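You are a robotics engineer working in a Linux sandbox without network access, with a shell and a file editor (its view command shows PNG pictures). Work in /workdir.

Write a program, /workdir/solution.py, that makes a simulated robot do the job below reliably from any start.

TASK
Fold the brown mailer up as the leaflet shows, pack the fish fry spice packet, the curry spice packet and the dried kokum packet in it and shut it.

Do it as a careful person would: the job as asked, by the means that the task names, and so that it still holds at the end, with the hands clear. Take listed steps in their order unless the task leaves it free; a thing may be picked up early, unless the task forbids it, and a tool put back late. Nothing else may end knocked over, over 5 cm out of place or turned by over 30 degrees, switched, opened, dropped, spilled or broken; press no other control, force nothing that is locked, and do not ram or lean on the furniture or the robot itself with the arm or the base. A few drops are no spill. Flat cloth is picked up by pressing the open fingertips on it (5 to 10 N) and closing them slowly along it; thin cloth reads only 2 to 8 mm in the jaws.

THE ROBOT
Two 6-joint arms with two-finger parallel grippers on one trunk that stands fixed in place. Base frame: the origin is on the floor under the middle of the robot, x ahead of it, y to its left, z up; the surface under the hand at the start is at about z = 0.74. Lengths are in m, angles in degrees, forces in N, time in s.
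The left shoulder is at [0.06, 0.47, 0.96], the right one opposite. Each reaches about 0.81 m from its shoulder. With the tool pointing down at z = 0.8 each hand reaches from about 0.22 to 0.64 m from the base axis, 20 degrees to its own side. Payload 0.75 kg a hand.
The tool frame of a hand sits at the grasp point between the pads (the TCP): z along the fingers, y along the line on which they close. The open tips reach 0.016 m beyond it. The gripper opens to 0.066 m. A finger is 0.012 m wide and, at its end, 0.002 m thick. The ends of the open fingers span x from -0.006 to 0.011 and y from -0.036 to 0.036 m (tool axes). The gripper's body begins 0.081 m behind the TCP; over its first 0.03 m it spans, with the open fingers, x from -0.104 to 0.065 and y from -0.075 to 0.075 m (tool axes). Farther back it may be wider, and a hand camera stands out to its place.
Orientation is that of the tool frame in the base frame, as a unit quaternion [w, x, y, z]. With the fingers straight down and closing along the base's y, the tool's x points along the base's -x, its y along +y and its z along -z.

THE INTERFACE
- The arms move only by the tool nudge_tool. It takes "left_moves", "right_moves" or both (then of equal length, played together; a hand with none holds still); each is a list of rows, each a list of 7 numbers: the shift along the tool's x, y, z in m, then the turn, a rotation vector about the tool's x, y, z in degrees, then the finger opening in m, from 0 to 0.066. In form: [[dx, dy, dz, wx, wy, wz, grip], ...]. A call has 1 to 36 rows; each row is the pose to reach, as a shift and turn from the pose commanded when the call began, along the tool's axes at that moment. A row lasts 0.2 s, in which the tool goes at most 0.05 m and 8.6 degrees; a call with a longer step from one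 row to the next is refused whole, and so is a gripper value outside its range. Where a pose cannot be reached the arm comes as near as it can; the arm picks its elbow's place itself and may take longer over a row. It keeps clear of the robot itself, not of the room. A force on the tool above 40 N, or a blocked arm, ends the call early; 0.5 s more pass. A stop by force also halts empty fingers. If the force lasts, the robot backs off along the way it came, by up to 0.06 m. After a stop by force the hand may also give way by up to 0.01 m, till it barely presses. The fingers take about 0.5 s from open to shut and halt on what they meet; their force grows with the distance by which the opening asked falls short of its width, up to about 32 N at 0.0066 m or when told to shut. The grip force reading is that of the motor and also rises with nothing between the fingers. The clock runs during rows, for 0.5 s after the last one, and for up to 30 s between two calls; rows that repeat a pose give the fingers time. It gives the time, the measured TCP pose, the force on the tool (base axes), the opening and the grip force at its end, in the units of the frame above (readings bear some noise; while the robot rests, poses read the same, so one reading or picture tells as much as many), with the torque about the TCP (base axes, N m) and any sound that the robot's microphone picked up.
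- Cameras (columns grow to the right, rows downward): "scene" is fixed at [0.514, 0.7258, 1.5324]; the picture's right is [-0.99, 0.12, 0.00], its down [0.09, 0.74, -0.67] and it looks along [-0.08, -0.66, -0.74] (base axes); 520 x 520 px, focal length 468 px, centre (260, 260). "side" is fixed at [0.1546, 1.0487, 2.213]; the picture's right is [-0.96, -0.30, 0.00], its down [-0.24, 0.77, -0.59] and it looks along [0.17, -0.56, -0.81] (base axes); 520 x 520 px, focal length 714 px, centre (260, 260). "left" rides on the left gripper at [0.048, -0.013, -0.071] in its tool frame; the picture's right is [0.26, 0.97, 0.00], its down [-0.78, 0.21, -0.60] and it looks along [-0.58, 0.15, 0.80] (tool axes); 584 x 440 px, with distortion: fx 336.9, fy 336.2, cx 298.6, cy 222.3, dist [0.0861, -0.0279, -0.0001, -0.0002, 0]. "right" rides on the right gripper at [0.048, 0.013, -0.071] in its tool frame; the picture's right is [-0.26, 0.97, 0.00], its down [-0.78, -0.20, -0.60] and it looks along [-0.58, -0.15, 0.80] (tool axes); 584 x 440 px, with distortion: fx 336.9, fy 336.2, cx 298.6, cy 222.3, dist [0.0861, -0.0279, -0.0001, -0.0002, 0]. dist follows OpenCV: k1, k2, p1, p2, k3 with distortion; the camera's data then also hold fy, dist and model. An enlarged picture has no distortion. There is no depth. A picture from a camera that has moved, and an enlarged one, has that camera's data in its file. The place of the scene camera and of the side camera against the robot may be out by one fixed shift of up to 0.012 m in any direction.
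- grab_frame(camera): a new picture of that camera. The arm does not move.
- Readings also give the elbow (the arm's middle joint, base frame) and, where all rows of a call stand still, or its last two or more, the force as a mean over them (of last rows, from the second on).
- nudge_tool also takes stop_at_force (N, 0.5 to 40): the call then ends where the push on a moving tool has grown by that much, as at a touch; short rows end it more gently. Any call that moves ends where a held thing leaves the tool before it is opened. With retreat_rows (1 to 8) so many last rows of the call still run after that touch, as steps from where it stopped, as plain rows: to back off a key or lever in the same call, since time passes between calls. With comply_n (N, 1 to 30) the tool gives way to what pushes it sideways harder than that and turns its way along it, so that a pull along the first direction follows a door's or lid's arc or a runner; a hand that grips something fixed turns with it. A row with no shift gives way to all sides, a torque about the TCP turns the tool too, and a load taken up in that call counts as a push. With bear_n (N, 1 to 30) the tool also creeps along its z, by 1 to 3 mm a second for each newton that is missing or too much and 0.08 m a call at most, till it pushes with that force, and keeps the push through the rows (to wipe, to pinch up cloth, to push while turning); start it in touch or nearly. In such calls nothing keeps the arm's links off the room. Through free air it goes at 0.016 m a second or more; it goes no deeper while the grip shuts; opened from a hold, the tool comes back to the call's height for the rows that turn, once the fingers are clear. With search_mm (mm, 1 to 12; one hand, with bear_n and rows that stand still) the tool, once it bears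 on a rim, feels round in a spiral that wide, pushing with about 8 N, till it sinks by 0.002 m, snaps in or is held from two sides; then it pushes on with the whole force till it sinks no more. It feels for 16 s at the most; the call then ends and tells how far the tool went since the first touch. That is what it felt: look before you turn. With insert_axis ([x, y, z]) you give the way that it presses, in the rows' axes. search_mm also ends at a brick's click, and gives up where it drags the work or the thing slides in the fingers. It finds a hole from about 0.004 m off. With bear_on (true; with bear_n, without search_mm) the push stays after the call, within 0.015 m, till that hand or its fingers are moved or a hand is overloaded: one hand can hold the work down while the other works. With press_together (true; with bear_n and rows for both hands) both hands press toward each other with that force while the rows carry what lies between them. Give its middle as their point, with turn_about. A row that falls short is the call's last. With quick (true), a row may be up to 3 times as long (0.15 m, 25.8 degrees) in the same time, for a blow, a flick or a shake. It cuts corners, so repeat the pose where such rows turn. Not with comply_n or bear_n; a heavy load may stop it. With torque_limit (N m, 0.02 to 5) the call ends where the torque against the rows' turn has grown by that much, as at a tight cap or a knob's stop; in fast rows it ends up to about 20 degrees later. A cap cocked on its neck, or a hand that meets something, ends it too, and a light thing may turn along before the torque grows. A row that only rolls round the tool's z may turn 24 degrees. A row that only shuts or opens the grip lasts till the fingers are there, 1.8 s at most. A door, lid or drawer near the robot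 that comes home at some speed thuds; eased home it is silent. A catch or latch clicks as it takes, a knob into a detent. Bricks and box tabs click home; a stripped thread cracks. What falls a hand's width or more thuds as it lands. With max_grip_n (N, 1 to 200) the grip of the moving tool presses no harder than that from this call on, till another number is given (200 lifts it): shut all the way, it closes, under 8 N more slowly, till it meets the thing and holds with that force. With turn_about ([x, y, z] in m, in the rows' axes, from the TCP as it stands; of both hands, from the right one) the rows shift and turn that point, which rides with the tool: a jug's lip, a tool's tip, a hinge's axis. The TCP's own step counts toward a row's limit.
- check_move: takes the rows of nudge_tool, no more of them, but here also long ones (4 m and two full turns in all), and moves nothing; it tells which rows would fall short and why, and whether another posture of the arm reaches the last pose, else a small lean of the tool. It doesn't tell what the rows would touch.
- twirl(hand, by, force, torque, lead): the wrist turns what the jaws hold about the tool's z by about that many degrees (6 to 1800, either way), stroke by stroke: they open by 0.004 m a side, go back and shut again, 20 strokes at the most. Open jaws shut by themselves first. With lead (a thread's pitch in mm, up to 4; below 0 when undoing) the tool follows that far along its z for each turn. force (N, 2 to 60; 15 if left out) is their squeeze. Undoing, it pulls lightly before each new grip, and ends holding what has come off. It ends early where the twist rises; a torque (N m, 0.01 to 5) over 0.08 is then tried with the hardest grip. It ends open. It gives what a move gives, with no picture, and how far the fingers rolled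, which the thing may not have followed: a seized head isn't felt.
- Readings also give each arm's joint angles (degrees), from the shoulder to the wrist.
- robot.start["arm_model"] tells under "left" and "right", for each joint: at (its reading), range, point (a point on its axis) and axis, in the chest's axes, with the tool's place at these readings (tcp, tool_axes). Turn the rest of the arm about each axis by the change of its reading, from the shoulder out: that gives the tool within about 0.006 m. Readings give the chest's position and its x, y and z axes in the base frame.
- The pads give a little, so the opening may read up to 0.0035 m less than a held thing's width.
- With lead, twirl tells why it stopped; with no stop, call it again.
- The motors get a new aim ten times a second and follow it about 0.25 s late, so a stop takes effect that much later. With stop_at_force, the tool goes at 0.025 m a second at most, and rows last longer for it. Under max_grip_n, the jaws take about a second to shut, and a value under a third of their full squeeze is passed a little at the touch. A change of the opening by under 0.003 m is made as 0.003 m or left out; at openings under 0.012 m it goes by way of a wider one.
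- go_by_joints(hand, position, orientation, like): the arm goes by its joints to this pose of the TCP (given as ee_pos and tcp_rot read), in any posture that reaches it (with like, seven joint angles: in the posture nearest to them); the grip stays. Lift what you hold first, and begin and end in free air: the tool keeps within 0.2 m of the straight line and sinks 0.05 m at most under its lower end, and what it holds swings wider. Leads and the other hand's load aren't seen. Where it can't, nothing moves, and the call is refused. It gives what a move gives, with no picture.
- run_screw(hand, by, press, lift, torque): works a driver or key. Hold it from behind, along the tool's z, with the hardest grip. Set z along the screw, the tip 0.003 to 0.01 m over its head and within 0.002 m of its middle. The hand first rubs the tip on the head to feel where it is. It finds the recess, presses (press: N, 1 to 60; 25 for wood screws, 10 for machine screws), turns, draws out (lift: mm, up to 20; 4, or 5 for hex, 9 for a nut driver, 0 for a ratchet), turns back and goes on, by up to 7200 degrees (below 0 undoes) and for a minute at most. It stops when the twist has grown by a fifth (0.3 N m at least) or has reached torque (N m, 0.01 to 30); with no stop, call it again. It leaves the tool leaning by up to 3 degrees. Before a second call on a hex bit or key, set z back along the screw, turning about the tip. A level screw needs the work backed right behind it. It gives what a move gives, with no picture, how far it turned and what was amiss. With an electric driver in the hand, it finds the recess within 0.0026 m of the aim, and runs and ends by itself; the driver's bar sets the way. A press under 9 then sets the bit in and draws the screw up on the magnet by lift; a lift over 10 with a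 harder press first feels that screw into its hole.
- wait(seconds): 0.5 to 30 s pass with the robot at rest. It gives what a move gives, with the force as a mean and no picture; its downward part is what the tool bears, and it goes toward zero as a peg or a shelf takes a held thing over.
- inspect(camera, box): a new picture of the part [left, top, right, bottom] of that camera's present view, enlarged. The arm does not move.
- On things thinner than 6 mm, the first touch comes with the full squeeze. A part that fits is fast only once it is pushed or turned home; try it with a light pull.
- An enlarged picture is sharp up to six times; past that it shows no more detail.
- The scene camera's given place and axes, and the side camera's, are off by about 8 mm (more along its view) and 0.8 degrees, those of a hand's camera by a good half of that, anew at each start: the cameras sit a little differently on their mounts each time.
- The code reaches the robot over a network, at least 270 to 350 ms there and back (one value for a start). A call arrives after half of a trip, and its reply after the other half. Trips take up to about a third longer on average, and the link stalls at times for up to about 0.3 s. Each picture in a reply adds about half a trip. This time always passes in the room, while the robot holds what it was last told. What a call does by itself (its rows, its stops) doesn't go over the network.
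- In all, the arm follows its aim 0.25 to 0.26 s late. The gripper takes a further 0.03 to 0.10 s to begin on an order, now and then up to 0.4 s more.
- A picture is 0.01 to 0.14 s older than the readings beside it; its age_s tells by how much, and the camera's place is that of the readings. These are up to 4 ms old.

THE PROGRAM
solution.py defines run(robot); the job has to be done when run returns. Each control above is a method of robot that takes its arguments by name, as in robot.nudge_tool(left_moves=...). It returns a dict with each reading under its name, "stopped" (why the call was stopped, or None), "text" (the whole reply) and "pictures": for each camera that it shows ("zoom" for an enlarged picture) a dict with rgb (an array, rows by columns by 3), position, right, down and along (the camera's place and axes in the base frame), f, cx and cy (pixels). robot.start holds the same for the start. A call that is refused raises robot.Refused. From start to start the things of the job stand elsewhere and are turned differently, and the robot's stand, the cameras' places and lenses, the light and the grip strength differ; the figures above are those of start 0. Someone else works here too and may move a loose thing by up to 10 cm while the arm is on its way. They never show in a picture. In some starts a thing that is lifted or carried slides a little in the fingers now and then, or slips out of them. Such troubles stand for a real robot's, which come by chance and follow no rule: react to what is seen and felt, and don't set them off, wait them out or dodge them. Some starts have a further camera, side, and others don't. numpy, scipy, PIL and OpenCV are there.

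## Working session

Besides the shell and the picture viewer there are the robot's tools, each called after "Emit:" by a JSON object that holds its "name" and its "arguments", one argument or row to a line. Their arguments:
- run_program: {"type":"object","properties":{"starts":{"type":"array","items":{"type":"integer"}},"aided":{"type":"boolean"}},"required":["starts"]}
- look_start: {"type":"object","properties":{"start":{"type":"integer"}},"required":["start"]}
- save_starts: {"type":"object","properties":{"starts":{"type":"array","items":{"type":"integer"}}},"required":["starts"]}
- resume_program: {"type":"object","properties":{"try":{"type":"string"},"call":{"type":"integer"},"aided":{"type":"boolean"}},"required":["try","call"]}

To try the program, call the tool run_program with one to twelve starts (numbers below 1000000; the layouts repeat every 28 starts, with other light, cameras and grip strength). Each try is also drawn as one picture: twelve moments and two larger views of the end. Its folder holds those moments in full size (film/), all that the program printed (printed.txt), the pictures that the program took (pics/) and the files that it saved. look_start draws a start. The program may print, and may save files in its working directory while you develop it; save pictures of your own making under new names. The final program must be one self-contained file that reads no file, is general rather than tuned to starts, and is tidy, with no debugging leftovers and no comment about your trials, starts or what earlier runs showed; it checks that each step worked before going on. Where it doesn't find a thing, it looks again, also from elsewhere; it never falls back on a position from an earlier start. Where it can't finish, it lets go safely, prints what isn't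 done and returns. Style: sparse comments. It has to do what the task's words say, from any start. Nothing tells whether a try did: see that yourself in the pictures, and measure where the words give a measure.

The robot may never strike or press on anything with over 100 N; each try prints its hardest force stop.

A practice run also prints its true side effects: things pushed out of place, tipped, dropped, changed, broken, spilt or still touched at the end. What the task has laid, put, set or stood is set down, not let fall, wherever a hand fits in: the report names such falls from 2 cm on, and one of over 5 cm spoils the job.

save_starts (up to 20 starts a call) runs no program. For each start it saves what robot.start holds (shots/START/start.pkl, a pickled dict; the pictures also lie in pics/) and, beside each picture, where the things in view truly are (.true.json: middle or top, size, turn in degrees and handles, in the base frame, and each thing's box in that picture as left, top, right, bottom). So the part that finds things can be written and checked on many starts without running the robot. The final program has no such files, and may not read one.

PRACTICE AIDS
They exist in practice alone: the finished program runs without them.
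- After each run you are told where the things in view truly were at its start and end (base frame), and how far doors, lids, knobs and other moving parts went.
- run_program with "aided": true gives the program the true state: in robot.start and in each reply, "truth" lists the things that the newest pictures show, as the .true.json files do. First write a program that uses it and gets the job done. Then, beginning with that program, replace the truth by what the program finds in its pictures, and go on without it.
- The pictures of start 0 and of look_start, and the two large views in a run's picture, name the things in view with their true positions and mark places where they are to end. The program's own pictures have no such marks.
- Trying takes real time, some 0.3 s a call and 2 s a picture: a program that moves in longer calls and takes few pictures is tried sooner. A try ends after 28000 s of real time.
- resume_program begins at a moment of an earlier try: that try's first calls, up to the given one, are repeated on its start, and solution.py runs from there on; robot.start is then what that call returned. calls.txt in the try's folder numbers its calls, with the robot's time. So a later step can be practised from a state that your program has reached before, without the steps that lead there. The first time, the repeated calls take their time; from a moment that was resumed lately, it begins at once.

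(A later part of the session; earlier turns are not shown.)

```bash
cd /workdir && cat src/n_run.py src/z_dev.py src/b_model.py; cat sm; cat tools/slides.py; cat tools/c.py
```

```text
def run(robot):
    job, tasks = Job(robot), list(Job.TASKS)
    try:
        while tasks:
            job.carry_out(Job.TASKS[tasks[0]])
            tasks.pop(0)
    except Exception as trouble:
        print(f'Not done: {"; ".join(tasks)}. Reason: {trouble}.')
    for _ in range(3):
        try:
            return job.withdraw()
        except Trouble as trouble:
            print(f'The hands are not clear yet: {trouble}.')
import pickle, sys, traceback, base64
np.set_printoptions(precision=4,suppress=True,linewidth=200)
LOG=open('log.txt','w'); NOTE=open('notes.txt','w'); SHOTS=[]; CALLS=[]; T={}; SEEN=[]; BEFORE=[]; CHECK={}
SHORT={'front wall':'front','back wall':'back','lid':'lid','tuck flap':'tuck'}
for _s in('left','right'): SHORT.update({f'{_s} {a}':_s[0]+b for a,b in(('front ear','fe'),('back ear','be'),('outer wall','out'),('wall top','top'),('inner wall','in'),('lid wing','wing'))})
KNOWN={'stopped','text','clock','chest position','chest axes','pictures','truth','stops so far'}
VARIANT=0
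def say(*a): print(*a,file=LOG,flush=True)
def note(*a): say('##',*a); print(*a,file=NOTE,flush=True)
def absorb(r):
    if r.get('truth'): SEEN[:]=[]
    for t in r.get('truth') or []:
        n=t['name'].replace('brown mailer ',''); n=SHORT.get(n,n); T[n]=t; SEEN.append(n)
def tangles(): return ' '.join('%s=%.0f'%(n,T[n]['now']) for n in sorted(SEEN) if abs(T[n].get('now',0))>1.5)
def tframe():
    m=T['brown mailer']; return np.array([*m['centre'][:2],TABLE]),(m['yaw']+90+90)%180-90
def tbox(): return '%.0f %.0f %.0f %.0f/%.0f'%(*(np.array(T['brown mailer']['centre'])-[0,0,.7415])*1e3,tframe()[1],T['brown mailer'].get('tilt',0)) if 'brown mailer' in SEEN else ''
def tfind(k): return next((t for n,t in T.items() if n.startswith(k) and n in SEEN),None)
def terr(k,x):
    t=tfind(k); return '?' if t is None else '%.0f %.0f %.0f %.0f'%(*(x[:3]-t['centre'])*1e3,(x[3]-t['yaw']+90)%180-90)
def tpack(k):
    t=tfind(k)
    if t is None or 'brown mailer' not in T: return ''
    c,y=tframe(); return 'in box %s yaw %.0f tilt %.0f'%((rot_z(-y)@(t['centre']-c)*1e3).round(),(t['yaw']-y)%180,t['tilt'])
class Spy:
    def __init__(s,robot): s.r=robot; s.start=robot.start; s.Refused=robot.Refused; s.last=robot.start; absorb(robot.start)
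    def __getattr__(s,name):
        def call(**k):
            r=getattr(s.r,name)(**k); absorb(r); d={a:b for a,b in r.items() if a not in('pictures','text')}; d['call']=(name,k); CALLS.append(d)
            if 'left_ee_pos' in r: s.last=d
            for p in r.get('pictures',{}).values(): SHOTS.append(dict(cam=k.get('camera'),box=k.get('box'),pic=p,r={a:b for a,b in s.last.items() if a!='pictures'},n=len(CALLS),T={n:T[n] for n in SEEN}))
            return r
        return call
def _log(s,arms):
    r=s.state
    for a in arms: say(len(CALLS),'%.0fs'%r['clock'],a.name[0],(a.read()[0]*1e3).round().astype(int),((a.read()[0]-a.aim[0])*1e3).round().astype(int),'F',a.force().round().astype(int),'w%.1f'%(a.width()*1e3),r['stopped'] or '',*[f'{k}: {v}' for k,v in r.items() if k not in KNOWN and not k.startswith(('left','right'))],'|',tbox(),tangles())
    for k,v in r.items():
        if 'out of reach' in k: note(len(CALLS),'REACH',k[:5],v[:150])
Rig.log=_log
def _mark(s,tag,cam=None):
    if cam: s.rig.robot.grab_frame(camera=cam)
    note(len(CALLS),tag,'|',tbox(),tangles())
Job.mark=_mark
def _report(s,arm):
    d=(s.pose-[*tframe()[0][:2],tframe()[1]])*[1e3,1e3,1] if 'brown mailer' in SEEN else s.pose*[1e3,1e3,1]; sd=np.sqrt(np.diag(s.cov))[33:]
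    A=[f"{n}={a:.0f}"+(f"({T[n]['now']:.0f})" if n in SEEN else '')+('?'*int(e>3)) for (n,a),e in zip(s.angles.items(),sd) if abs(a)>2.5 or n in SEEN and abs(T[n]['now'])>2.5]
    note(len(CALLS),'look',arm.name[0],'/'.join(map(str,s.scores)),'%.0f %.0f %.1f'%tuple(d),*A)
Scene.report=_report
def zoom(job,cam='side',size=.22):
    P=job.pics; cam=cam if cam in P else 'scene'; c=P[cam]; d=job.place([0,0,.06])-c['position']; z=d@c['along']; u=c['f']*(d@c['right'])/z+c['cx']; v=c['f']*(d@c['down'])/z+c['cy']; w=min(250,c['f']*size/z)
    u=np.clip(u,w,520-w); v=np.clip(v,w,520-w); job.rig.robot.inspect(camera=cam,box=[int(u-w),int(v-w),int(u+w),int(v+w)])
def _plain(o): return {k:v for k,v in vars(o).items() if k not in('rig','scene','left','right','picture','mounted','robot','latest')}
def checkpoint(j,name):
    st={k:v for k,v in j.rig.state.items() if k not in('pictures','text','truth','arm_model')}
    CHECK[name]=pickle.dumps(dict(n=len(CALLS),job=_plain(j),scene=_plain(j.scene),left=_plain(j.left),right=_plain(j.right),state=st,mounted=[a.name for a in j.scene.mounted]))
    pickle.dump(CHECK,open('check.pkl','wb')); note(len(CALLS),'%.0fs'%st['clock'],'>>',name)
WANT=dict(back_wall=dict(back=62),front_wall=dict(front=55),left_ears=dict(lfe=75,lbe=75),left_side=dict(lout=75),left_latch=dict(ltop=70,back=85),
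          right_ears=dict(rfe=75,rbe=75),right_flap=dict(rout=8),right_side=dict(rout=75),right_latch=dict(rtop=70),fold_tuck=dict(tuck=50),left_wing=dict(lwing=85),right_wing=dict(rwing=85),shut=dict(lid=85,tuck=80))
def run(robot):
    try:
        spy=Spy(robot); skip=None; troubles=0
        if RESUME:
            c=pickle.loads(base64.b64decode(RESUME[1])); spy.start=spy.last=c['state']; j=Job(spy); skip=RESUME[0]; CALLS.extend([None]*c['n'])
            for o,k in((j,'job'),(j.scene,'scene'),(j.left,'left'),(j.right,'right')): vars(o).update(c[k])
            j.scene.mounted={getattr(j,h) for h in c['mounted']}
        else: j=Job(spy); j.pics={k:{a:b for a,b in p.items() if a!='rgb'} for k,p in robot.start['pictures'].items()}
        for task,steps in Job.TASKS.items():
            again=''
            while True:
                try:
                    if again and task!='find the mailer': checkpoint(j,'trouble'+again); j.take_stock()
                    for f in steps:
                        if skip and f.__name__!=skip: continue
                        skip=None
                        checkpoint(j,f.__name__+again)
                        if f.__name__==STOP: return
                        f(j)
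                        bad=[(n,T[n]['now']) for n,lo in WANT.get(f.__name__,{}).items() if n in SEEN and T[n]['now']<lo]
                        if bad: note('BAD',bad); zoom(j)
                        if j.rig.state['clock']>1500: raise Exception('too long')
                    break
                except Trouble as e:
                    note('TROUBLE',str(e)[:200],[(f.name,f.lineno) for f in traceback.extract_tb(e.__traceback__)][1:]); print('TROUBLE',e); zoom(j)
                    troubles+=1; again=str(troubles)
                    if troubles>TRIES: raise
        j.withdraw(); checkpoint(j,'end'); j.rig.robot.grab_frame(camera='scene'); note('END',tbox(),tangles())
    except Exception as e:
        note('FAILED',repr(e)[:200],[(f.name,f.lineno) for f in traceback.extract_tb(e.__traceback__)][1:]); print('FAILED',repr(e)[:100])
    finally: pickle.dump(SHOTS,open('shots.pkl','wb')); pickle.dump(CALLS,open('log.pkl','wb')); pickle.dump(BEFORE,open('before.pkl','wb'))


# ---------------------------------------------------------------- the mailer's shape

def die_cut():
    """Panels of the flat blank: parent, a point on the crease, its axis, outline.

    The frame's origin is the middle of the base; x runs from front to back, y to the left.
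    """
    def rect(x0, x1, y0, y1):
        return [(x0, y0), (x1, y0), (x1, y1), (x0, y1)]

    panels = {
        'base': (None, None, None, rect(-0.0515, 0.0515, -0.103, 0.103)),
        'front': ('base', (-0.0515, 0), (0, 1), rect(-0.125, -0.0515, -0.1, 0.1)),
        'back': ('base', (0.0515, 0), (0, -1), rect(0.0515, 0.125, -0.1, 0.1)),
        'lid': ('back', (0.125, 0), (0, -1), rect(0.125, 0.224, -0.0924, 0.0924)),
        'tuck': ('lid', (0.224, 0), (0, -1), [(0.224, -0.088), (0.272, -0.088), (0.286, -0.082), (0.292, -0.068),
                                              (0.292, 0.068), (0.286, 0.082), (0.272, 0.088), (0.224, 0.088)]),
    }
    ear = [(0.0545, 0.1), (0.1225, 0.1), (0.1225, 0.12), (0.105, 0.148), (0.0545, 0.148)]
    for n, s in (('l', 1), ('r', -1)):
        for name, parent, outline in (
                ('fe', 'front', [(-x, y) for x, y in ear]),
                ('be', 'back', ear),
                ('out', 'base', rect(-0.053, 0.053, 0.1032, 0.1763)),
                ('top', n + 'out', rect(-0.049, 0.049, 0.1763, 0.1833)),
                ('in', n + 'top', [(-0.049, 0.1833), (0.049, 0.1833), (0.0465, 0.2555), (-0.0465, 0.2555)]),
                ('wing', 'lid', [(0.127, 0.0924), (0.217, 0.0924), (0.194, 0.156), (0.17, 0.155), (0.143, 0.126)])):
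            panels[n + name] = (parent, (0, s * outline[0][1]), (s, 0), [(x, s * y) for x, y in outline])
    return panels


PANELS = die_cut()
HALF = 0.0015


def frames(angles):
    """Turn and shift of each panel, for crease angles in degrees."""
    result = {'base': (np.eye(3), UP * HALF)}
    for name, (parent, point, axis, _) in PANELS.items():
        if parent:
            axes, shift = result[parent]
            turn, point = rot(np.radians(angles.get(name, 0)) * np.array([*axis, 0])), np.array([*point, 0])
            result[name] = (axes @ turn, shift + axes @ (point - turn @ point))
    return result


def on(angles, name, x, y, z=0.0):
    """Where a point of the flat blank gets to."""
    axes, shift = frames(angles)[name]
    return axes @ [x, y, z] + shift
#!/usr/bin/env python3
# ./sm RUNPREFIX: one summary per start
import sys,glob,re
for d in sorted(glob.glob('/workdir/runs/'+sys.argv[1]+'*')):
    L=open(d+'/notes.txt').read().splitlines(); st=[(l.split()[-1],int(l.split()[1][:-1])) for l in L if '>>' in l]
    U=dict(find=21,back_wall=140,front_wall=85,hold_front=11,left_ears=30,left_side=33,left_latch=38,right_ears=46,right_flap=23,right_side=36,right_latch=32,pack=95,fold_tuck=41,left_wing=17,right_wing=28,shut=38)
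    slow=['%s:%d'%(a,u-t) for (a,t),(_,u) in zip(st,st[1:]) if u-t>U.get(a,0)+8]
    print(d.split('/')[-1],st[-1],*slow)
    for l in L:
        if re.match('TROUBLE|FAILED|BAD',l): print('    ',l[:170])
import sys,glob,re
for d in sorted(glob.glob('/workdir/runs/'+sys.argv[1]+'*')):
    L={}
    for l in open(d+'/log.txt'):
        m=re.match(r'(\d+) (\d+)s ([lr]) \[(.*?)\] \[(.*?)\] F \[(.*?)\] w(\S+).*\| (\S+ \S+ \S+ \S+)?',l)
        if m: L.setdefault(int(m[1]),{})[m[3]]=dict(t=int(m[2]),p=list(map(int,m[4].split())),e=list(map(int,m[5].split())),F=list(map(int,m[6].split())),b=m[8])
    out=[]
    for n in L:
        a,b=L.get(n-1,{}),L[n]
        if len(a)==2==len(b) and all(x[h]['p'][2]<767 for x in(a,b) for h in 'lr') and b['l']['t']-a['l']['t']>2:
            out.append('  %d l%s→%s F%d→%d ez%d  r F%d→%d e%s | %s → %s'%(n,a['l']['p'][:2],b['l']['p'][:2],a['l']['F'][2],b['l']['F'][2],b['l']['e'][2],a['r']['F'][2],b['r']['F'][2],b['r']['e'][:2],a['l']['b'],b['l']['b']))
    print(d[-11:]); print('\n'.join(out[:6]))
# clearances of designed poses, in the mailer's frame
exec(open('/workdir/tools/v.py').read())
import model as Mo, b as Bb
from scipy.spatial import cKDTree
def job(pose):
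    j=Job(Replay(pickle.load(open('/workdir/shots/0/start.pkl','rb')))); j.scene.x[30:33]=pose; return j
def local(j,pose): R=rot_z(-j.scene.pose[2]); return R@(pose[0]-j.place([0,0,0])),R@pose[1],pose[2]
def cl(j,arm,pose,A,skip=.012,lim=12,other=None):
    p,R,w=local(j,pose); d=Mo.clear(p,R,w,A,arm.name,skip); q=arm.solve(*pose[:2]); X=pose[0]+Mo.cloud(w,arm.name)[0]@pose[1].T
    d['plat']=np.maximum(X[:,0]-.175,X[:,2]-.83).min()
    if other: o=j.left if arm is j.right else j.right; d['hand']=cKDTree(other[0]+Mo.cloud(other[2],o.name)[0]@other[1].T).query(X)[0].min()-.005
    return ' '.join('%s=%.0f'%(n,v*1e3) for n,v in d.items() if v*1e3<lim)+' | '+('NO IK' if q is None else ' '.join('%.0f'%x for x in q[2:]))
```

```bash
cd /workdir && ./sm 073; for s in 1 20; do echo == $s; d=$(ls -d runs/073_start$s runs/073_start${s}_* 2>/dev/null | tail -1); sed -n '/>> fold_tuck/,$p' $d/notes.txt | cut -c1-260; done
```

```text
073_start1 ('end', 685) right_ears:57 trouble1:12 shut1:27
     TROUBLE the lid does not stay shut [('shut', 1592)]
073_start12 ('end', 682) right_ears:58
073_start13 ('left_latch3', 358) trouble1:15 back_wall1:10 trouble2:15 back_wall2:10 trouble3:16 back_wall3:52 front_wall3:80 hold_front3:9 left_ears3:26 left_side3:29
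     TROUBLE a move was cut short [('back_wall', 1042), ('set_back', 1024), ('bring', 930), ('slide', 918), ('play', 289)]
     TROUBLE a move was cut short [('back_wall', 1042), ('set_back', 1024), ('bring', 930), ('slide', 918), ('play', 289)]
     TROUBLE a move was cut short [('back_wall', 1042), ('set_back', 1024), ('bring', 930), ('slide', 918), ('play', 289)]
     TROUBLE the left side wall does not latch [('left_latch', 1267), ('latch', 1249)]
     FAILED Trouble('the left side wall does not latch') [('left_latch', 1267), ('latch', 1249)]
073_start14 ('end', 720) trouble1:15 back_wall1:52 front_wall1:93 hold_front1:10 left_ears1:26 left_side1:30 left_latch1:35 right_ears:57 left_wing:31
     TROUBLE a move was cut short [('back_wall', 1042), ('set_back', 1024), ('bring', 930), ('slide', 918), ('play', 289)]
073_start15 ('end', 707) front_wall:95 right_ears:57 left_wing:30 right_wing:42
073_start16 ('end', 743) trouble1:15 back_wall1:11 trouble2:16 back_wall2:52 front_wall2:81 left_ears2:25 left_side2:30 left_latch2:35 right_ears:59
     TROUBLE a move was cut short [('back_wall', 1042), ('set_back', 1024), ('bring', 930), ('slide', 918), ('play', 289)]
     TROUBLE a move was cut short [('back_wall', 1042), ('set_back', 1024), ('bring', 930), ('slide', 918), ('play', 289)]
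073_start17 ('back_wall3', 351) back_wall:165 trouble1:12 back_wall1:66 trouble2:12 back_wall2:64 trouble3:13
     TROUBLE the mailer does not slide into place [('back_wall', 1042), ('set_back', 1024), ('bring', 934)]
     TROUBLE the mailer does not slide into place [('back_wall', 1042), ('set_back', 1024), ('bring', 934)]
     TROUBLE the mailer does not slide into place [('back_wall', 1042), ('set_back', 1024), ('bring', 934)]
     TROUBLE the mailer does not slide into place [('back_wall', 1042), ('set_back', 1024), ('bring', 934)]
     FAILED Trouble('the mailer does not slide into place') [('back_wall', 1042), ('set_back', 1024), ('bring', 934)]
073_start19 ('end', 735) front_wall:96 left_latch:62 right_ears:60
073_start20 ('end', 748) right_ears:58 right_wing:61 trouble1:12 shut1:27
     TROUBLE the lid does not stay shut [('shut', 1592)]
073_start9 ('end', 691) right_ears:59
== 1
279 540s >> fold_tuck
284 look l 80 -1 -4 0.9 front=90(89) back=89(89) lid=-31(-32) tuck=-5 lfe=90 lbe=90 lout=90 ltop=91(93) lin=90 lwing=-1(-3) rfe=90(90) rbe=89(90) rout=90(90) rtop=90(95) rin=90(85) rwing=-3(-7)?
hold off [ 1. -0.  6.]
287 pinched 1.8 | 327 119 0 2/0 back=90 front=89 lid=-32 lwing=-3 rbe=90 rfe=90 rin=85 rout=90 rtop=95 rwing=-7 tuck=-3
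289 farthest w 1.8 | 327 119 1 2/1 lid=12 lin=87 ltop=93 lwing=-10 rbe=90 rfe=90 rin=85 rout=90 rtop=95 rwing=-7 tuck=132
294 look l 17/75/68/61/m16/m40/m49/m77 -0 -2 0.9 front=90(90) back=89(91) lid=3(0) tuck=71(76) lfe=90 lbe=90 lout=89 ltop=91 lin=90 lwing=0(-3) rfe=90(90) rbe=89(90) rout=90(90) rtop=90(95) rin=90(84) rwing=2(-7)
294 576s >> left_wing
297 flap pinched 4.1 | 327 118 -1 3/0 lbe=90 lid=6 ltop=92 lwing=172 rbe=90 rfe=90 rin=84 rout=90 rtop=95 rwing=-7 tuck=76
298 flap free | 327 118 -1 3/0 back=91 front=90 ltop=92 lwing=94 rbe=90 rfe=90 rin=84 rout=90 rtop=95 rwing=-7
299 591s >> right_wing
304 look r 125/m100 2 -3 0.9 front=90(90) back=89(91) lid=3(0) tuck=74(76) lfe=90(90) lbe=90(90) lout=90(90) ltop=91(94) lin=90(86) lwing=91(94)? rfe=89 rbe=89 rout=90 rtop=90(95) rin=90 rwing=-4
hold off [-5.  5.  3.]
307 flap pinched 5.3 | 326 117 -1 2/0 lbe=90 lfe=90 lid=3 lin=86 lout=90 ltop=94 lwing=94 rbe=90 rtop=94 rwing=172 tuck=75
308 flap free | 326 117 -1 2/0 front=90 lbe=90 lfe=90 lin=86 lout=90 ltop=94 lwing=94 rbe=90 rout=90 rtop=94 rwing=93
311 616s >> shut
313 look l 89/m74 2 -4 0.3 front=90(90) back=89(90) tuck=69(75) lfe=90(90) lbe=90(90) lout=90(90) ltop=91(93) lin=90(86) lwing=89(93) rfe=89 rbe=89 rout=90 rtop=90 rin=90 rwing=90(93)
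315 astride | 326 118 -1 2/0 back=90 front=90 lbe=90 lid=-2 lin=86 lout=90 ltop=93 lwing=93 rtop=94 rwing=93 tuck=75
316 tuck in | 325 117 -1 2/0 back=91 front=90 lfe=90 lid=29 lin=86 lout=90 ltop=93 lwing=93 rtop=94 rwing=93 tuck=117
317 ((50, 116, 0.036, 0.038), array([-0.001, -0.001,  0.002])) | 325 117 -1 2/0 back=91 front=90 lfe=90 lid=41 lin=86 lout=90 ltop=93 lwing=93 rtop=94 rwing=93 tuck=120
318 ((66, 111, 0.036, 0.035), array([-0.002, -0.001,  0.002])) | 325 117 -1 2/0 back=91 front=90 lbe=90 lfe=90 lid=59 lin=86 lout=90 ltop=93 lwing=93 rwing=93 tuck=116
319 ((73, -12), array([0.004, 0.   , 0.002])) | 324 118 -1 2/0 back=91 front=89 lbe=90 lfe=90 lid=61 lin=86 lout=90 ltop=93 lwing=93 rwing=93 tuck=108
320 ((82, 0), array([0.002, 0.   , 0.001])) | 324 118 -1 2/0 back=91 front=89 lbe=90 lfe=90 lid=73 lin=86 lout=90 ltop=93 lwing=93 rwing=93 tuck=103
321 ((91, 8), array([0.002, 0.   , 0.   ])) | 324 118 -1 2/0 back=91 front=89 lbe=90 lfe=90 lid=85 lin=86 lout=90 ltop=93 lwing=93 rwing=93 tuck=95
322 pressed 1 | 322 122 -1 2/0 back=91 front=89 lbe=90 lfe=90 lid=91 lin=86 lout=90 ltop=93 lwing=93 rtop=94 tuck=89
323 left | 322 122 -1 2/0 back=91 front=89 lfe=90 lid=92 lin=86 lout=90 ltop=93 lwing=93 rtop=94 rwing=93 tuck=88
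325 look l 10/45/39/38/m-4/m27/m38/m39 6 -5 0.1 front=90(89) back=89(91) lid=55(92) tuck=58(88)? lfe=90(90) lbe=90(90) lout=89(90) ltop=91(93) lin=90(86) lwing=104(93) rfe=89 rbe=89 rout=90 rtop=90(94) rin=89 rwing=93?
TROUBLE the lid does not stay shut [('shut', 1592)]
327 642s >> trouble1
334 look l 12/34/34/50/44/m-9/m12/m22/m25/m27 5 -5 0.5 front=90(89) back=89(91) lid=93(92) tuck=82(88) lfe=90(90) lbe=90(90) lout=89(90) ltop=91(93) lin=90(86) lwing=104(93) rfe=89 rbe=89 rout=90 rtop=90(94) rin=89 rwing=93?
334 654s >> fold_tuck1
334 654s >> left_wing1
334 654s >> right_wing1
336 658s >> shut1
338 look l 39/m35 1 -7 0.4 front=90(89) back=89(91) lid=95(92) tuck=85(88) lfe=90(90) lbe=90(90) lout=89(90) ltop=91(93) lin=90(86) lwing=105(93)? rfe=89 rbe=89 rout=90 rtop=90(94) rin=89 rwing=93?
340 ((73, -12), array([-0.002,  0.002, -0.002])) | 322 122 -1 2/0 back=91 front=89 lbe=90 lfe=90 lid=92 lin=86 lout=90 ltop=93 lwing=93 rtop=94 tuck=88
341 ((82, 0), array([-0.001,  0.002, -0.001])) | 322 122 -1 2/0 back=91 front=89 lbe=90 lfe=90 lid=92 lin=86 lout=90 ltop=93 lwing=93 rtop=94 tuck=88
342 ((91, 8), array([-0.001,  0.002, -0.001])) | 322 122 -1 2/0 back=91 front=89 lbe=90 lfe=90 lid=92 lin=86 lout=90 ltop=93 lwing=93 rtop=94 tuck=88
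343 pressed 1 | 322 122 -1 2/0 back=91 front=89 lbe=90 lfe=90 lid=92 lin=86 lout=90 ltop=93 lwing=93 rtop=94 tuck=88
344 left | 322 123 -1 2/0 back=91 front=89 lbe=90 lfe=90 lid=91 lin=86 lout=90 ltop=93 lwing=93 rtop=94 tuck=88
346 look l 6/43/50/55/m-6/m31/m40/m43 1 -6 -0.4 front=90(89) back=89(91) lid=93(91) tuck=92(88)? lfe=90(90) lbe=90(90) lout=89(90) ltop=91(93) lin=90(86) lwing=91(93)? rfe=89 rbe=89 rout=90 rtop=90(94) rin=89 rwing=92?
352 685s >> end
END 322 123 -1 2/0 lbe=90 lfe=90 lid=91 lin=86 lout=90 ltop=93 lwing=93 rfe=90 rout=90 rtop=94
== 20
293 565s >> fold_tuck
299 look l 74/m60 1 1 0.8 front=90(89) back=90(89) lid=-33(-32) tuck=-3 lfe=90 lbe=90 lout=90 ltop=91(93) lin=90 lwing=-3(-4) rfe=89(89) rbe=89(89) rout=90(90) rtop=89(95) rin=89(84) rwing=-6(-8)
hold off [-2. -2.  7.]
302 pinched 2.0 | 325 110 0 2/0 back=89 front=89 lid=-32 lwing=-4 rbe=90 rfe=90 rin=84 rout=90 rtop=95 rwing=-8 tuck=-2
304 farthest w 2.0 | 325 110 1 2/1 lid=13 lin=87 ltop=93 lwing=-10 rbe=90 rfe=90 rin=84 rout=90 rtop=95 rwing=-8 tuck=130
309 look l 29/53/80/82 1 2 1.3 front=90(89) back=90(90) tuck=75(75) lfe=90 lbe=90 lout=90 ltop=91 lin=90 lwing=15(-4)? rfe=89(90) rbe=89(90) rout=90(90) rtop=89(95) rin=89(84) rwing=-7(-8)
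309 603s >> left_wing
312 flap pinched 4.1 | 324 108 -1 2/0 lbe=90 lid=5 ltop=92 lwing=172 rbe=90 rfe=90 rin=84 rout=90 rtop=95 rwing=-8 tuck=75
313 flap free | 324 108 -1 2/0 front=90 lbe=90 ltop=92 lwing=94 rbe=90 rfe=90 rin=84 rout=90 rtop=95 rwing=-8
314 618s >> right_wing
319 look r 112/m98 3 3 1.3 front=90(90) back=90(90) tuck=74(75) lfe=90(90) lbe=90(90) lout=91(90) ltop=91(95) lin=90(85) lwing=93(94)? rfe=89 rbe=89 rout=90 rtop=89(95) rin=89 rwing=-11
hold off [0. 3. 4.]
322 flap pinched 0.0 | 323 107 -1 2/0 lbe=90 lfe=90 lid=12 lin=85 lout=90 ltop=95 lwing=93 rbe=90 rtop=95 rwing=25 tuck=74
323 flap free | 310 104 -1 -5/0 front=90 lbe=90 lfe=90 lid=5 lin=85 lout=90 ltop=95 lwing=93 rbe=90 rtop=95 rwing=25
325 look r 69/49/58/m39/m48/m22 12 2 7.0 front=90(90) back=90(91) lid=7(5) tuck=71(74) lfe=90(90) lbe=91(90) lout=90(90) ltop=91(95) lin=90(85) lwing=92(93)? rfe=89 rbe=89 rout=90 rtop=89 rin=89 rwing=-1(25)?
328 flap pinched 0.0 | 311 105 -1 -5/0 lbe=90 lfe=90 lid=8 lin=85 lout=90 ltop=95 lwing=93 rbe=90 rtop=94 rwing=25 tuck=74
329 flap free | 305 104 -1 -8/0 front=90 lbe=90 lfe=90 lid=5 lin=85 lout=90 ltop=95 lwing=94 rbe=90 rtop=94 rwing=25
331 look r 73/72/64/m82/m87/m60 0 4 0.4 front=90(90) back=90(91) lid=8(5) tuck=69(74) lfe=90(90) lbe=91(90) lout=91(90) ltop=91(95) lin=90(85) lwing=93(94)? rfe=89 rbe=89 rout=90 rtop=89 rin=89 rwing=24(25)
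334 flap pinched 4.7 | 304 104 0 -9/0 lbe=90 lfe=90 lid=11 lin=84 lout=90 ltop=95 lwing=93 rbe=90 rtop=94 rwing=172 tuck=74
335 flap free | 304 104 -1 -9/0 front=90 lbe=90 lfe=90 lin=84 lout=90 ltop=95 lwing=93 rbe=90 rout=90 rtop=94 rwing=93
338 679s >> shut
340 look l 129/m123 2 1 0.4 front=90(90) back=90 tuck=74(74) lfe=90(90) lbe=91(90) lout=90(90) ltop=91(94) lin=90(85) lwing=90(88) rfe=89 rbe=89 rout=90 rtop=89 rin=89 rwing=91(93)
342 astride | 312 105 -1 -13/0 back=90 front=90 lbe=90 lid=-2 lin=85 lout=90 ltop=94 lwing=88 rtop=93 rwing=93 tuck=74
343 tuck in | 312 105 -1 -13/0 back=91 front=90 lfe=90 lid=31 lin=85 lout=90 ltop=94 lwing=88 rtop=93 rwing=93 tuck=115
344 ((50, 116, 0.036, 0.038), array([-0.001, -0.   ,  0.004])) | 312 105 -1 -13/0 back=91 front=90 lfe=90 lid=42 lin=85 lout=90 ltop=94 lwing=88 rtop=93 rwing=93 tuck=118
345 ((66, 111, 0.036, 0.035), array([-0.001, -0.001,  0.002])) | 312 105 -1 -13/0 back=91 front=90 lbe=90 lfe=90 lid=60 lin=85 lout=90 ltop=94 lwing=89 rwing=93 tuck=117
346 ((73, -12), array([ 0.003, -0.   ,  0.003])) | 311 105 -1 -13/0 back=91 front=89 lbe=90 lfe=90 lid=62 lin=85 lout=90 ltop=94 lwing=89 rwing=93 tuck=108
347 ((82, 0), array([0.001, 0.   , 0.002])) | 310 106 -1 -13/0 back=91 front=89 lbe=90 lfe=90 lid=73 lin=85 lout=90 ltop=94 lwing=89 rwing=93 tuck=103
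348 ((91, 8), array([0.001, 0.   , 0.001])) | 310 106 -1 -13/0 back=91 front=89 lbe=90 lfe=90 lid=85 lin=85 lout=90 ltop=94 lwing=89 rwing=93 tuck=94
349 pressed 1 | 309 107 -1 -13/0 back=91 front=89 lbe=90 lfe=90 lid=90 lin=85 lout=90 ltop=94 lwing=89 rwing=93 tuck=90
350 left | 309 107 -1 -13/0 back=91 front=89 lbe=90 lfe=90 lid=91 lin=85 lout=90 ltop=94 lwing=89 rtop=93 tuck=89
352 look l 31/52/46/42/m12/m41/m46/m38 4 -0 1.0 front=90(89) back=90(91) lid=55(91) tuck=58(89)? lfe=90(90) lbe=91(90) lout=91(90) ltop=91(94) lin=90(85) lwing=106(89) rfe=89 rbe=89 rout=90 rtop=89 rin=89 rwing=93?
TROUBLE the lid does not stay shut [('shut', 1592)]
354 705s >> trouble1
361 look l 2/39/40/39/51/m-1/m20/m24/m22/m34 3 3 1.1 front=90(89) back=90(91) lid=91(91) tuck=84(89) lfe=90(90) lbe=91(90) lout=91(90) ltop=91(94) lin=90(85) lwing=107(89)? rfe=89 rbe=89 rout=90 rtop=89 rin=89 rwing=95?
361 717s >> fold_tuck1
361 717s >> left_wing1
361 717s >> right_wing1
363 721s >> shut1
365 look l 24/m14 2 2 1.0 front=90(89) back=90(91) lid=95(91) tuck=84(89)? lfe=90(90) lbe=91(90) lout=91(90) ltop=91(94) lin=91(85) lwing=109(89)? rfe=89 rbe=89 rout=90 rtop=89 rin=89 rwing=95?
367 ((73, -12), array([-0.004,  0.   , -0.001])) | 309 107 -1 -13/0 back=91 front=89 lbe=90 lfe=90 lid=91 lin=85 lout=90 ltop=94 lwing=89 rtop=93 tuck=89
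368 ((82, 0), array([-0.002,  0.002, -0.001])) | 309 107 -1 -13/0 back=91 front=89 lbe=90 lfe=90 lid=91 lin=85 lout=90 ltop=94 lwing=89 rtop=93 tuck=89
369 ((91, 8), array([-0.002,  0.   , -0.001])) | 309 107 -1 -13/0 back=91 front=89 lbe=90 lfe=90 lid=91 lin=85 lout=90 ltop=94 lwing=89 rtop=93 tuck=89
370 pressed 1 | 309 107 -1 -13/0 back=91 front=89 lbe=90 lfe=90 lid=91 lin=85 lout=90 ltop=94 lwing=89 rwing=93 tuck=89
371 left | 309 107 -1 -13/0 back=91 front=89 lfe=90 lid=92 lin=85 lout=90 ltop=94 lwing=89 rtop=93 rwing=93 tuck=88
373 look l 30/51/50/57/m7/m41/m47/m43 -0 6 0.3 front=90(89) back=90(91) lid=90(92) tuck=89(88) lfe=90(90) lbe=91(90) lout=91(90) ltop=91(94) lin=90(85) lwing=87(89)? rfe=89 rbe=89 rout=90 rtop=89 rin=89 rwing=92?
379 748s >> end
END 309 107 -1 -13/0 lbe=90 lfe=90 lin=85 lout=90 ltop=94 lwing=89 rbe=90 rout=90 rtop=93 rwing=93
```

```bash
cd /workdir && cat src/c_sight.py; cat tools/ov.py; cat tools/pk.py
```

```text
# ---------------------------------------------------------------- fitting shapes to pictures

class Picture:
    """A camera picture as brightness and warmth of colour, with the dark robot masked out."""

    def __init__(self, shot):
        self.rgb = shot['rgb']
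        self.place = np.array(shot['position'], float)
        self.axes = np.column_stack([shot['right'], shot['down'], shot['along']])
        self.focal = np.array([shot['f'], shot.get('fy', shot['f'])])
        self.centre = np.array([shot['cx'], shot['cy']]) - 0.5
        self.bend = shot.get('dist', (0, 0))[:2]
        self.logs = np.log(cv2.GaussianBlur(self.rgb.astype(np.float32), (0, 0), 0.7) + 4)
        self.light = self.logs.mean(2)
        self.warm = self.logs[..., 0] - self.logs[..., 2]
        tint = np.maximum(0, cv2.GaussianBlur(self.warm, (0, 0), 2) - np.percentile(self.warm, 20) - 0.05)
        dark = (self.light + 3 * tint < np.percentile(self.light, 75) - 0.9).astype(np.uint8)
        dark = cv2.morphologyEx(dark, cv2.MORPH_OPEN, np.ones((7, 7)))
        self.free = 1 - cv2.dilate(dark, np.ones((9, 9))).astype(np.float32)

    def pixels(self, points):
        """Where points given in the camera's axes appear."""
        flat = points[..., :2] / np.maximum(points[..., 2:], 1e-3)
        square = np.minimum((flat ** 2).sum(-1, keepdims=True), 1.5)
        return flat * (1 + self.bend[0] * square + self.bend[1] * square ** 2) * self.focal + self.centre

    def hide(self, points):
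        """Mask out a solid whose corners are given in the camera's axes."""
        hull = cv2.convexHull(self.pixels(points).round().astype(np.int32))
        cv2.fillConvexPoly(self.free, hull, 0)
        cv2.polylines(self.free, [hull], True, 0, 7)

    def sample(self, layer, pixels):
        flat = pixels.reshape(len(pixels), -1, 2).astype(np.float32)
        values = cv2.remap(layer, flat[..., 0], flat[..., 1], cv2.INTER_LINEAR)
        return values.reshape(pixels.shape[:-1] + layer.shape[2:])

    def across(self, ends, normals, offsets, *layers):
        """Mean profiles of the layers across line pieces."""
        line = ends[:, :1] + (ends[:, 1:] - ends[:, :1]) * np.linspace(0, 1, 9)[:, None]
        grid = line[:, :, None] + (offsets[..., None] * normals[:, None])[:, None]
        return [self.sample(layer, grid).mean(1) for layer in layers]


def drop(profiles, width):
    """Height of a downward step at each place of the profiles."""
    return -2.5 * width * gaussian_filter1d(profiles, width, axis=1, order=1)


def dip(profiles, width):
    return 2.8 * width ** 2 * gaussian_filter1d(profiles, width, axis=1, order=2)


def peaks(scores, offsets, count=5):
    """Offsets and heights of each profile's highest peaks."""
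    before, here, after = scores[:, :-2], scores[:, 1:-1], scores[:, 2:]
    heights = np.where((here > before) & (here >= after) & (before > 0) & (after > 0), here, 0)
    places = offsets[:, 1:-1] + (offsets[:, 1:2] - offsets[:, :1]) * (before - after) / np.minimum(
        2 * (before - 2 * here + after), -1e-6)
    best = np.argsort(-heights, 1)[:, :count]
    return np.take_along_axis(places, best, 1), np.take_along_axis(heights, best, 1)


def associate(slopes, places, odds, noise, mean, cov, beam=60):
    """Kalman filter over the pieces that follows the likeliest choices among their peaks."""
    means, covs, scores = mean[None], cov[None], np.zeros(1)
    for i in np.argsort(-odds.max(1) ** 2 / (odds.sum(1) + 1)):
        gains = covs @ slopes[i]
        spread = (gains @ slopes[i] + noise[i] ** 2)[:, None]
        errors = places[i] - (means @ slopes[i])[:, None]
        options = np.log(odds[i] + 1e-9) - errors ** 2 / (2 * spread) - np.log(2 * np.pi * spread) / 2
        options = np.column_stack([options, np.full(len(means), MISSED)])
        settled = spread < 4 * noise[i] ** 2
        options[settled & (options < options.max(1, keepdims=True))] = -np.inf
        options += scores[:, None]
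        best = np.argsort(-options.ravel())[:beam]
        parent, choice = np.divmod(best[options.ravel()[best] > options.max() - 25], options.shape[1])
        step = gains[parent] / spread[parent] * (choice < odds.shape[1])[:, None]
        means = means[parent] + step * errors[parent, choice % odds.shape[1]][:, None]
        covs = covs[parent] - step[:, :, None] * gains[parent][:, None]
        scores = options[parent, choice]
    return means[0], covs[0], scores[0]


MISSED = -0.7


def fit(picture, shape, mean, cov, limit=60, rounds=3):
    """Improve an estimate so that the shape's lines lie on those of the picture.

    shape(x) picks line pieces and returns a function that gives their ends in the camera's axes,
    a point on the inner side of each, and a function that rates profiles across them.
    """
    x, result = mean, (mean, cov, 0.0)
    for turn in range(rounds):
        ends_at, inner, rate = shape(x)
        points = ends_at(x)
        ends = picture.pixels(points)
        middle, run = ends.mean(1), ends[:, 1] - ends[:, 0]
        length = np.linalg.norm(run, axis=1)
        normals = run[:, ::-1] * [1, -1] / (length[:, None] + 1e-9)
        normals *= np.where(((picture.pixels(inner) - middle) * normals).sum(1) > 0, -1, 1)[:, None]
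        slopes = np.column_stack([((picture.pixels(ends_at(x + 1e-5 * e)).mean(1) - middle) * normals).sum(1) / 1e-5
                                  for e in np.eye(len(x))])
        doubt = np.sqrt(((slopes @ cov) * slopes).sum(1))
        reach = np.clip(3 * doubt, 5, limit) if turn < rounds - 1 else np.full(len(doubt), 5)
        spacing = np.clip(0.0008 * picture.focal[0] / np.maximum(points[:, :, 2].mean(1), 0.02), 1, 2.5)
        offsets = spacing[:, None] * np.arange(-reach.max() - 6, reach.max() + 7)
        scores, worth, noise = rate(ends, normals, offsets)
        scores = scores * (np.abs(offsets) < (reach + 3 * spacing)[:, None])
        places, heights = peaks(scores, offsets)
        odds = worth[:, None] * np.minimum(heights, 1.3) ** 2 * np.minimum(length / 15, 1)[:, None]
        use = (points[:, :, 2].min(1) > 0.03) & (length > 4) & (odds.max(1) > 0.5)
        if not use.any():
            break
        step, after, score = associate(slopes[use], places[use], odds[use], (noise * spacing)[use], mean - x, cov)
        picture.shown = ends, normals, use, places, odds, slopes @ step  #dev
        x = x + step
        result = x, after, score
    return result


def cut_lines():
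    """Short pieces of the blank's edges and creases: panel, both ends, outward direction, is a crease."""
    pieces = []
    for index, (name, (_, _, _, outline)) in enumerate(PANELS.items()):
        corners = np.array(outline)
        hinges = [(np.array(point), np.array(axis)) for other, (parent, point, axis, _) in PANELS.items()
                  if parent and name in (other, parent)]
        for a, b in zip(corners, np.roll(corners, -1, 0)):
            length = np.linalg.norm(b - a)
            way = (b - a) / length
            out = way[::-1] * [1, -1]
            out *= np.sign(out @ (a - corners.mean(0)))
            crease = [i for i, (point, axis) in enumerate(hinges) if abs(axis @ out) < 1e-6 and abs((a - point) @ out) < 1e-3]
            if length < 0.018 or crease and (name == 'base' or crease[0] > 0):
                continue
            cuts = np.linspace(0.003, length - 0.003, max(1, round(length / 0.024)) + 1)
            pieces += [(index, [a + way * s, a + way * t], out, bool(crease)) for s, t in zip(cuts, cuts[1:])]
    base = list(PANELS).index('base')
    pieces += [(base, [(-0.009, y), (0.009, y)], (0, np.sign(y)), True) for y in (SLOT, -SLOT)]
    panel, ends, out, crease = map(np.array, zip(*pieces))
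    return panel, np.pad(ends, ((0, 0), (0, 0), (0, 1))), np.pad(out, ((0, 0), (0, 1))), crease


SLOT = 0.0972
LINES = cut_lines()


def depths(rays, axes, shifts):
    """How far along the rays, in their own lengths, each panel is met."""
    result = np.full((len(PANELS), len(rays)), np.inf)
    for i, (_, _, _, outline) in enumerate(PANELS.values()):
        t = (shifts[i] @ axes[i][:, 2]) / (rays @ axes[i][:, 2] + 1e-12)
        local = ((rays * t[:, None] - shifts[i]) @ axes[i])[:, None, :2] - outline
        sides = np.roll(outline, -1, 0) - np.array(outline)
        turns = np.sign(sides[:, 0] * local[..., 1] - sides[:, 1] * local[..., 0])
        inside = (np.abs(turns.sum(1)) == len(outline)) & (t > 0)
        result[i, inside] = t[inside]
    return result


def mailer_shape(picture, placed, angles):
    """The mailer's visible lines; placed(x) gives each panel's axes and shift in the camera's axes."""
    def shape(x):
        panel, ends, out, crease = LINES
        bend = np.clip(np.r_[0, angles(x)][panel], -100, 100) * crease
        axes, shifts = placed(x)
        middle = np.einsum('nij,nj->ni', axes[panel], ends.mean(1)) + shifts[panel]
        outward = np.einsum('nij,nj->ni', axes[panel], out)
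        facing = -np.sign((axes[panel][:, :, 2] * middle).sum(1))
        distance = np.linalg.norm(middle, axis=1)
        seen = depths(middle, axes, shifts).min(0) > 1 - 0.005 / distance
        backed = np.isfinite(depths(middle + outward * 0.004, axes, shifts).min(0))
        slant = -(outward * middle).sum(1) / distance * ~crease
        mitre = UP - out * np.tan(np.radians(bend / 2))[:, None]
        pick = np.r_[np.flatnonzero(seen), np.flatnonzero(seen & (slant > 0.25))]
        cut = np.arange(len(pick)) >= seen.sum()
        side = np.where((slant[pick] > 0) & ~cut, -1, 1) * facing[pick]
        ends = ends[pick] + (side[:, None] * HALF * mitre[pick])[:, None]
        panel, crease, backed, bent = panel[pick], crease[pick], backed[pick], np.abs(bend[pick]) > 20
        raised = (middle[pick] - shifts[0]) @ axes[0][:, 2] > 0.004

        def ends_at(y):
            axes, shifts = placed(y)
            return np.einsum('nij,nkj->nki', axes[panel], ends) + shifts[panel][:, None]

        def rate(pixels, normals, offsets):
            light, warm, free = picture.across(pixels, normals, offsets, picture.light, picture.warm, picture.free)
            outline = (1.5 * drop(warm, 1.6) - 0.5 * drop(warm, 4.5)) / 0.18
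            line = dip(light, 1.8) / np.where(crease, 0.06, 0.15)[:, None]
            step = drop(light, 1.2) / 0.2
            outline = np.maximum(outline, step / 4 * raised[:, None])
            scores = np.select([kind[:, None] for kind in (cut, crease & bent, crease, backed)],
                               [0.6 * step, 0.5 * line + 1.5 * np.abs(step), line, np.maximum(line, np.abs(step))], outline)
            scores = scores * (minimum_filter1d(free, 5, axis=1) > 0.8)
            return scores, np.where(crease | backed | cut, 15, 40), np.where(backed & ~crease, 1.3, 0.9)

        return ends_at, (middle - outward * 0.004)[pick], rate
    return shape


def finger_edge(side, front, outer, back):
    """Point on one of an open finger's four long edges, so far back from its tip, in the tool's axes."""
    return [0.0075 + 0.215 * back if front else -0.002 - 0.346 * back,
            side * (0.0357 + 0.4 * back if outer else 0.033 + 0.092 * back), 0.016 - back]


def finger_shape(picture, seen):
    """The outline of the open fingers; seen(x, points) takes points from the tool's axes to the camera's."""
    ends = []
    for side in (1, -1):
        ends += [[finger_edge(side, edge, edge, back + step) for step in (0.001, 0.008)]
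                 for edge in (True, False) for back in (0, 0.008, 0.016, 0.024)]
        ends += [[(x + step, side * 0.033, 0.016) for step in (0, 0.0038)] for x in (-0.001, 0.0028)]
    ends = np.array(ends)
    back = 0.02 - ends[:, :, 2].mean(1)
    inner = np.column_stack([np.full(len(ends), 0.003), np.sign(ends[:, 0, 1]) * (0.034 + 0.2 * back), 0.016 - back])

    def rate(pixels, normals, offsets):
        light, = picture.across(pixels, normals, offsets, picture.light)
        within = ((pixels > 3) & (pixels < np.array(picture.light.shape[::-1]) - 4)).all((1, 2))
        return -drop(light, 1.0) / 0.7 * within[:, None], np.full(len(light), 60), np.full(len(light), 0.8)

    return lambda x: (lambda y: seen(y, ends), seen(x, inner), rate)


def covered(picture, axes, shifts):
    """Warmth of the unmasked pixels within the outline of panels that are given in the camera's axes."""
    mask = np.zeros(picture.free.shape, np.uint8)
    for (_, _, _, outline), turn, shift in zip(PANELS.values(), axes, shifts):
        cv2.fillConvexPoly(mask, picture.pixels(outline @ turn[:, :2].T + shift).round().astype(np.int32), 1)
    return picture.warm[(mask * picture.free > 0.5) & (picture.light > np.percentile(picture.light, 75) - 0.6)]


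def find_mailer(picture, place, axes, angles, guess, shift, turn):
    """The place and turn near a guess at which the mailer's outline best matches a picture."""
    panel, ends, out, crease = LINES
    pick = ~crease | (np.abs(np.r_[0, list(angles.values())][panel]) > 20)
    turns, shifts = (np.array(a)[panel[pick]] for a in zip(*frames(angles).values()))
    layers = np.dstack([cv2.GaussianBlur(picture.warm, (0, 0), 2), picture.free])

    def rate(pose, xs, width):
        spots = np.array([(pose[0] + x, pose[1] + y, TABLE) for x in xs for y in xs]) - place
        inner, outer = (picture.sample(layers, picture.pixels(
            (spots @ axes)[:, None] + (np.einsum('nij,nj->ni', turns, (ends.mean(1) + d * out)[pick]) + shifts)
            @ rot_z(pose[2]).T @ axes)) for d in (-width, width))
        scores = (np.clip(inner[..., 0] - outer[..., 0], -0.2, 0.2) * inner[..., 1] * outer[..., 1]).sum(1)
        return scores.max(), (*(spots[scores.argmax()] + place)[:2], pose[2])

    def best(pose, shift, turn, width):
        return sorted((rate((*pose[:2], pose[2] + yaw), np.arange(-shift, shift + 1e-6, width), width)
                       for yaw in np.arange(-turn, turn + 1, 400 * width)), reverse=True)

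    return np.array(max(best(pose, 0.012, 4, 0.004)[0] for _, pose in best(guess, shift, turn, 0.012)[:4])[1])


class Scene:
    """One joint estimate of the arms' and cameras' errors, the mailer's place and its creases' angles."""

    CREASES = list(PANELS)[1:]
    ARM = [0.4, 0.4, 0.5, 2.5, 2.5, 2.5] + [0.0025] * 3 + [0.005] * 3 + [0.005] * 3
    JITTER = [0.0008] * 3 + [0.003] * 3
    POSE = slice(30, 33)

    def __init__(self, rig):
        self.rig = rig
        self.cov = np.diag(self.ARM * 2 + [1, 1, 90] + [0.2] * len(self.CREASES)) ** 2
        self.x = np.zeros(len(self.cov))
        self.mounted, self.level, self.locked = set(), {}, set()

    @property
    def pose(self):
        return self.x[self.POSE].copy()

    @property
    def angles(self):
        return dict(zip(self.CREASES, self.x[33:]))

    def assume(self, index, value, doubt):
        self.x[index] = value
        self.cov[index] = self.cov[:, index] = 0
        self.cov[index, index] = doubt ** 2

    def expect(self, doubt, **angles):
        for name, angle in angles.items():
            self.assume(33 + self.CREASES.index(name), angle, doubt)

    def lock(self, **angles):
        self.expect(0.7, **angles)
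        self.locked.update(angles)

    def expect_pose(self, pose=None, shift=0.006, turn=2.5):
        for i, (value, doubt) in enumerate(zip(self.pose if pose is None else pose, (shift, shift, turn))):
            self.assume(30 + i, value, doubt)

    def camera(self, arm, picture):
        """Functions of the estimate: the camera's place and axes in the tool's frame and in the room."""
        p, axes = arm.reading()
        place, turned = axes.T @ (picture.place - p), axes.T @ picture.axes
        first = 0 if arm.side > 0 else 15

        def on_tool(x):
            return place + x[first + 9:first + 12], rot(x[first + 12:first + 15]) @ turned

        def in_room(x):
            (p, axes), (c, view) = arm.read(x[first:first + 9]), on_tool(x)
            jitter = np.r_[x[len(self.x):], np.zeros(6)]
            return p + axes @ c + jitter[:3], rot(jitter[3:6]) @ axes @ view

        return on_tool, in_room

    def snap(self, arm):
        """Take a picture with the fingers open; the first ones also show how the camera sits on the hand."""
        picture = Picture(self.rig.robot.grab_frame(camera=arm.name)['pictures'][arm.name])
        on_tool, in_room = self.camera(arm, picture)

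        def seen(x, points):
            place, axes = on_tool(x)
            return (points - place) @ axes

        if arm not in self.mounted:
            x, cov, score = fit(picture, finger_shape(picture, seen), self.x, self.cov)
            note(f'fingers {score:.0f}')  #dev
            if score > 25:
                self.x, self.cov = x, cov
                self.mounted.add(arm)
        for side in (1, -1):
            picture.hide(seen(self.x, np.array([finger_edge(side, front, outer, back) for front in (True, False)
                                                for outer in (True, False) for back in (0, 0.055)])))
        self.latest = picture, in_room
        return self.latest

    def packet(self, name, height):
        """Fit a packet to the latest picture."""
        picture, in_room = self.latest
        return find_packet(picture, *in_room(self.x), name, height)

    def loosen(self):
        """Allow for the mailer having shifted and its raised panels having settled."""
        raised = [name not in self.locked and on(self.angles, name, *np.mean(PANELS[name][3], 0))[2] > 0.004
                  for name in self.CREASES]
        self.cov += np.diag(np.r_[np.zeros(30), 0.003, 0.003, 1, 3 * np.array(raised)]) ** 2

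    def look(self, arm, shift=0.11, turn=28, **guesses):
        """Fit the mailer to a new picture from this hand, and tell whether it was made out.

        It may have gone by shift and turn. Guesses give for some creases a row of angles to start from, the likeliest last.
        """
        picture, in_room = self.snap(arm)
        n, fits, before = len(self.x), [], (self.x, self.cov)

        def placed(x):
            place, axes = in_room(x)
            yaw, origin = rot_z(x[32]), np.array([x[30], x[31], TABLE])
            turns, shifts = map(np.array, zip(*frames(dict(zip(self.CREASES, x[33:]))).values()))
            return axes.T @ yaw @ turns, (shifts @ yaw.T + origin - place) @ axes

        BEFORE.append(dict(x=self.x.copy(), cov=self.cov.copy(), shot=len(SHOTS) - 1, guesses=dict(guesses, shift=shift, turn=turn), level=dict(self.level)))  #dev
        starts = [dict(zip(guesses, angles)) for angles in zip(*guesses.values())] or [{}]
        spot = find_mailer(picture, *in_room(self.x), {**self.angles, **starts[-1]}, self.pose, shift, turn)
        far = np.abs((spot - self.pose) / [0.005, 0.005, 2.5]).max() > 1
        for moved, angles in product((False, True) if far else (False,), starts):
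            self.x, self.cov = (a.copy() for a in before)
            self.expect(9, **angles)
            if moved:
                self.expect_pose(spot, 0.02, 3)
            x, cov, score = fit(picture, mailer_shape(picture, placed, lambda x: x[33:n]), np.r_[self.x, np.zeros(6)],
                                block_diag(self.cov, np.diag(self.JITTER) ** 2), 25 if moved else 60)
            warmth = covered(picture, *placed(x))
            card = np.clip((warmth - self.level.get(arm.name, -np.inf)) / 0.05, -1, 1).sum() / 400
            fits.append((score + card * (arm.name in self.level) - 12 * moved, score, x[:n], cov[:n, :n], warmth))
            fits[-1] += (getattr(picture, 'shown', None), moved)  #dev
        _, score, x, cov, warmth = max(fits, key=lambda result: result[0])[:5]
        self.scores = ['%s%.0f' % ('m' * f[-1], f[0] - max(fits, key=lambda result: result[0])[0] + score) for f in fits]  #dev
        self.picture, self.score, picture.shown, self.card = picture, score, *max(fits, key=lambda result: result[0])[5:]  #dev
        found = score >= 24
        self.x, self.cov = (x, cov) if found else before
        if found:
            self.level[arm.name] = np.percentile(warmth, 35) - 0.085
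            self.rig.left.error, self.rig.right.error = x[:9], x[15:24]
        self.report(arm)  #dev
        return found
# ov.py RUN i j ... : overlay of looks (index into before.pkl, negative from the end) refitted with the present code
exec(open('/workdir/tools/v.py').read())
def relook(tag,i,edit=None,**kw):
    d=sorted(glob.glob(f'/workdir/runs/{tag}*'))[-1]; S=pickle.load(open(d+'/shots.pkl','rb')); B=pickle.load(open(d+'/before.pkl','rb'))[i]; s=S[B['shot']]
    rp=Replay(s['r']); rp.shot=s['pic']; rig=Rig(rp); sc=Scene(rig); sc.x,sc.cov=B['x'].copy(),B['cov'].copy(); sc.mounted={rig.left,rig.right}
    if edit: edit(sc)
    arm=getattr(rig,s['cam']); sc.level=dict(B.get('level') or {s['cam']:{'066':.305,'005':.3}.get(tag[:3],.26 if s['cam']=='left' else .33)})
    sc.found=sc.look(arm,**{**B.get('guesses',{}),**kw}); return sc,s
if __name__=='__main__':
    ims=[]
    for i in sys.argv[2:]:
        sc,s=relook(sys.argv[1],int(i)); ims.append(draw(sc.picture)); print(s['n'],round(sc.score),sc.pose,{k:round(v) for k,v in sc.angles.items() if abs(v)>2})
    mont(ims,'/workdir/view/m1.png',min(2,len(ims)),760,sys.argv[2:])
# pk.py RUN:CALL:name ... : packet outlines in recorded pictures
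exec(open('/workdir/tools/v.py').read())
ims=[]
for a in sys.argv[1:]:
    tag,n,name=a.split(':'); s=[s for s in shots(tag) if s['n']>=int(n) and s['box'] is None][0]; pic=Picture(s['pic']); im=pic.rgb.copy(); name=[k for k in PACKETS if k.startswith(name)][0]
    for o in packet_outlines(pic,name,.22): im[o[:,1].astype(int),o[:,0].astype(int)]=(0,255,0)
    ims.append(Image.fromarray(im))
mont(ims,'/workdir/view/m1.png',2,700,sys.argv[1:])
```

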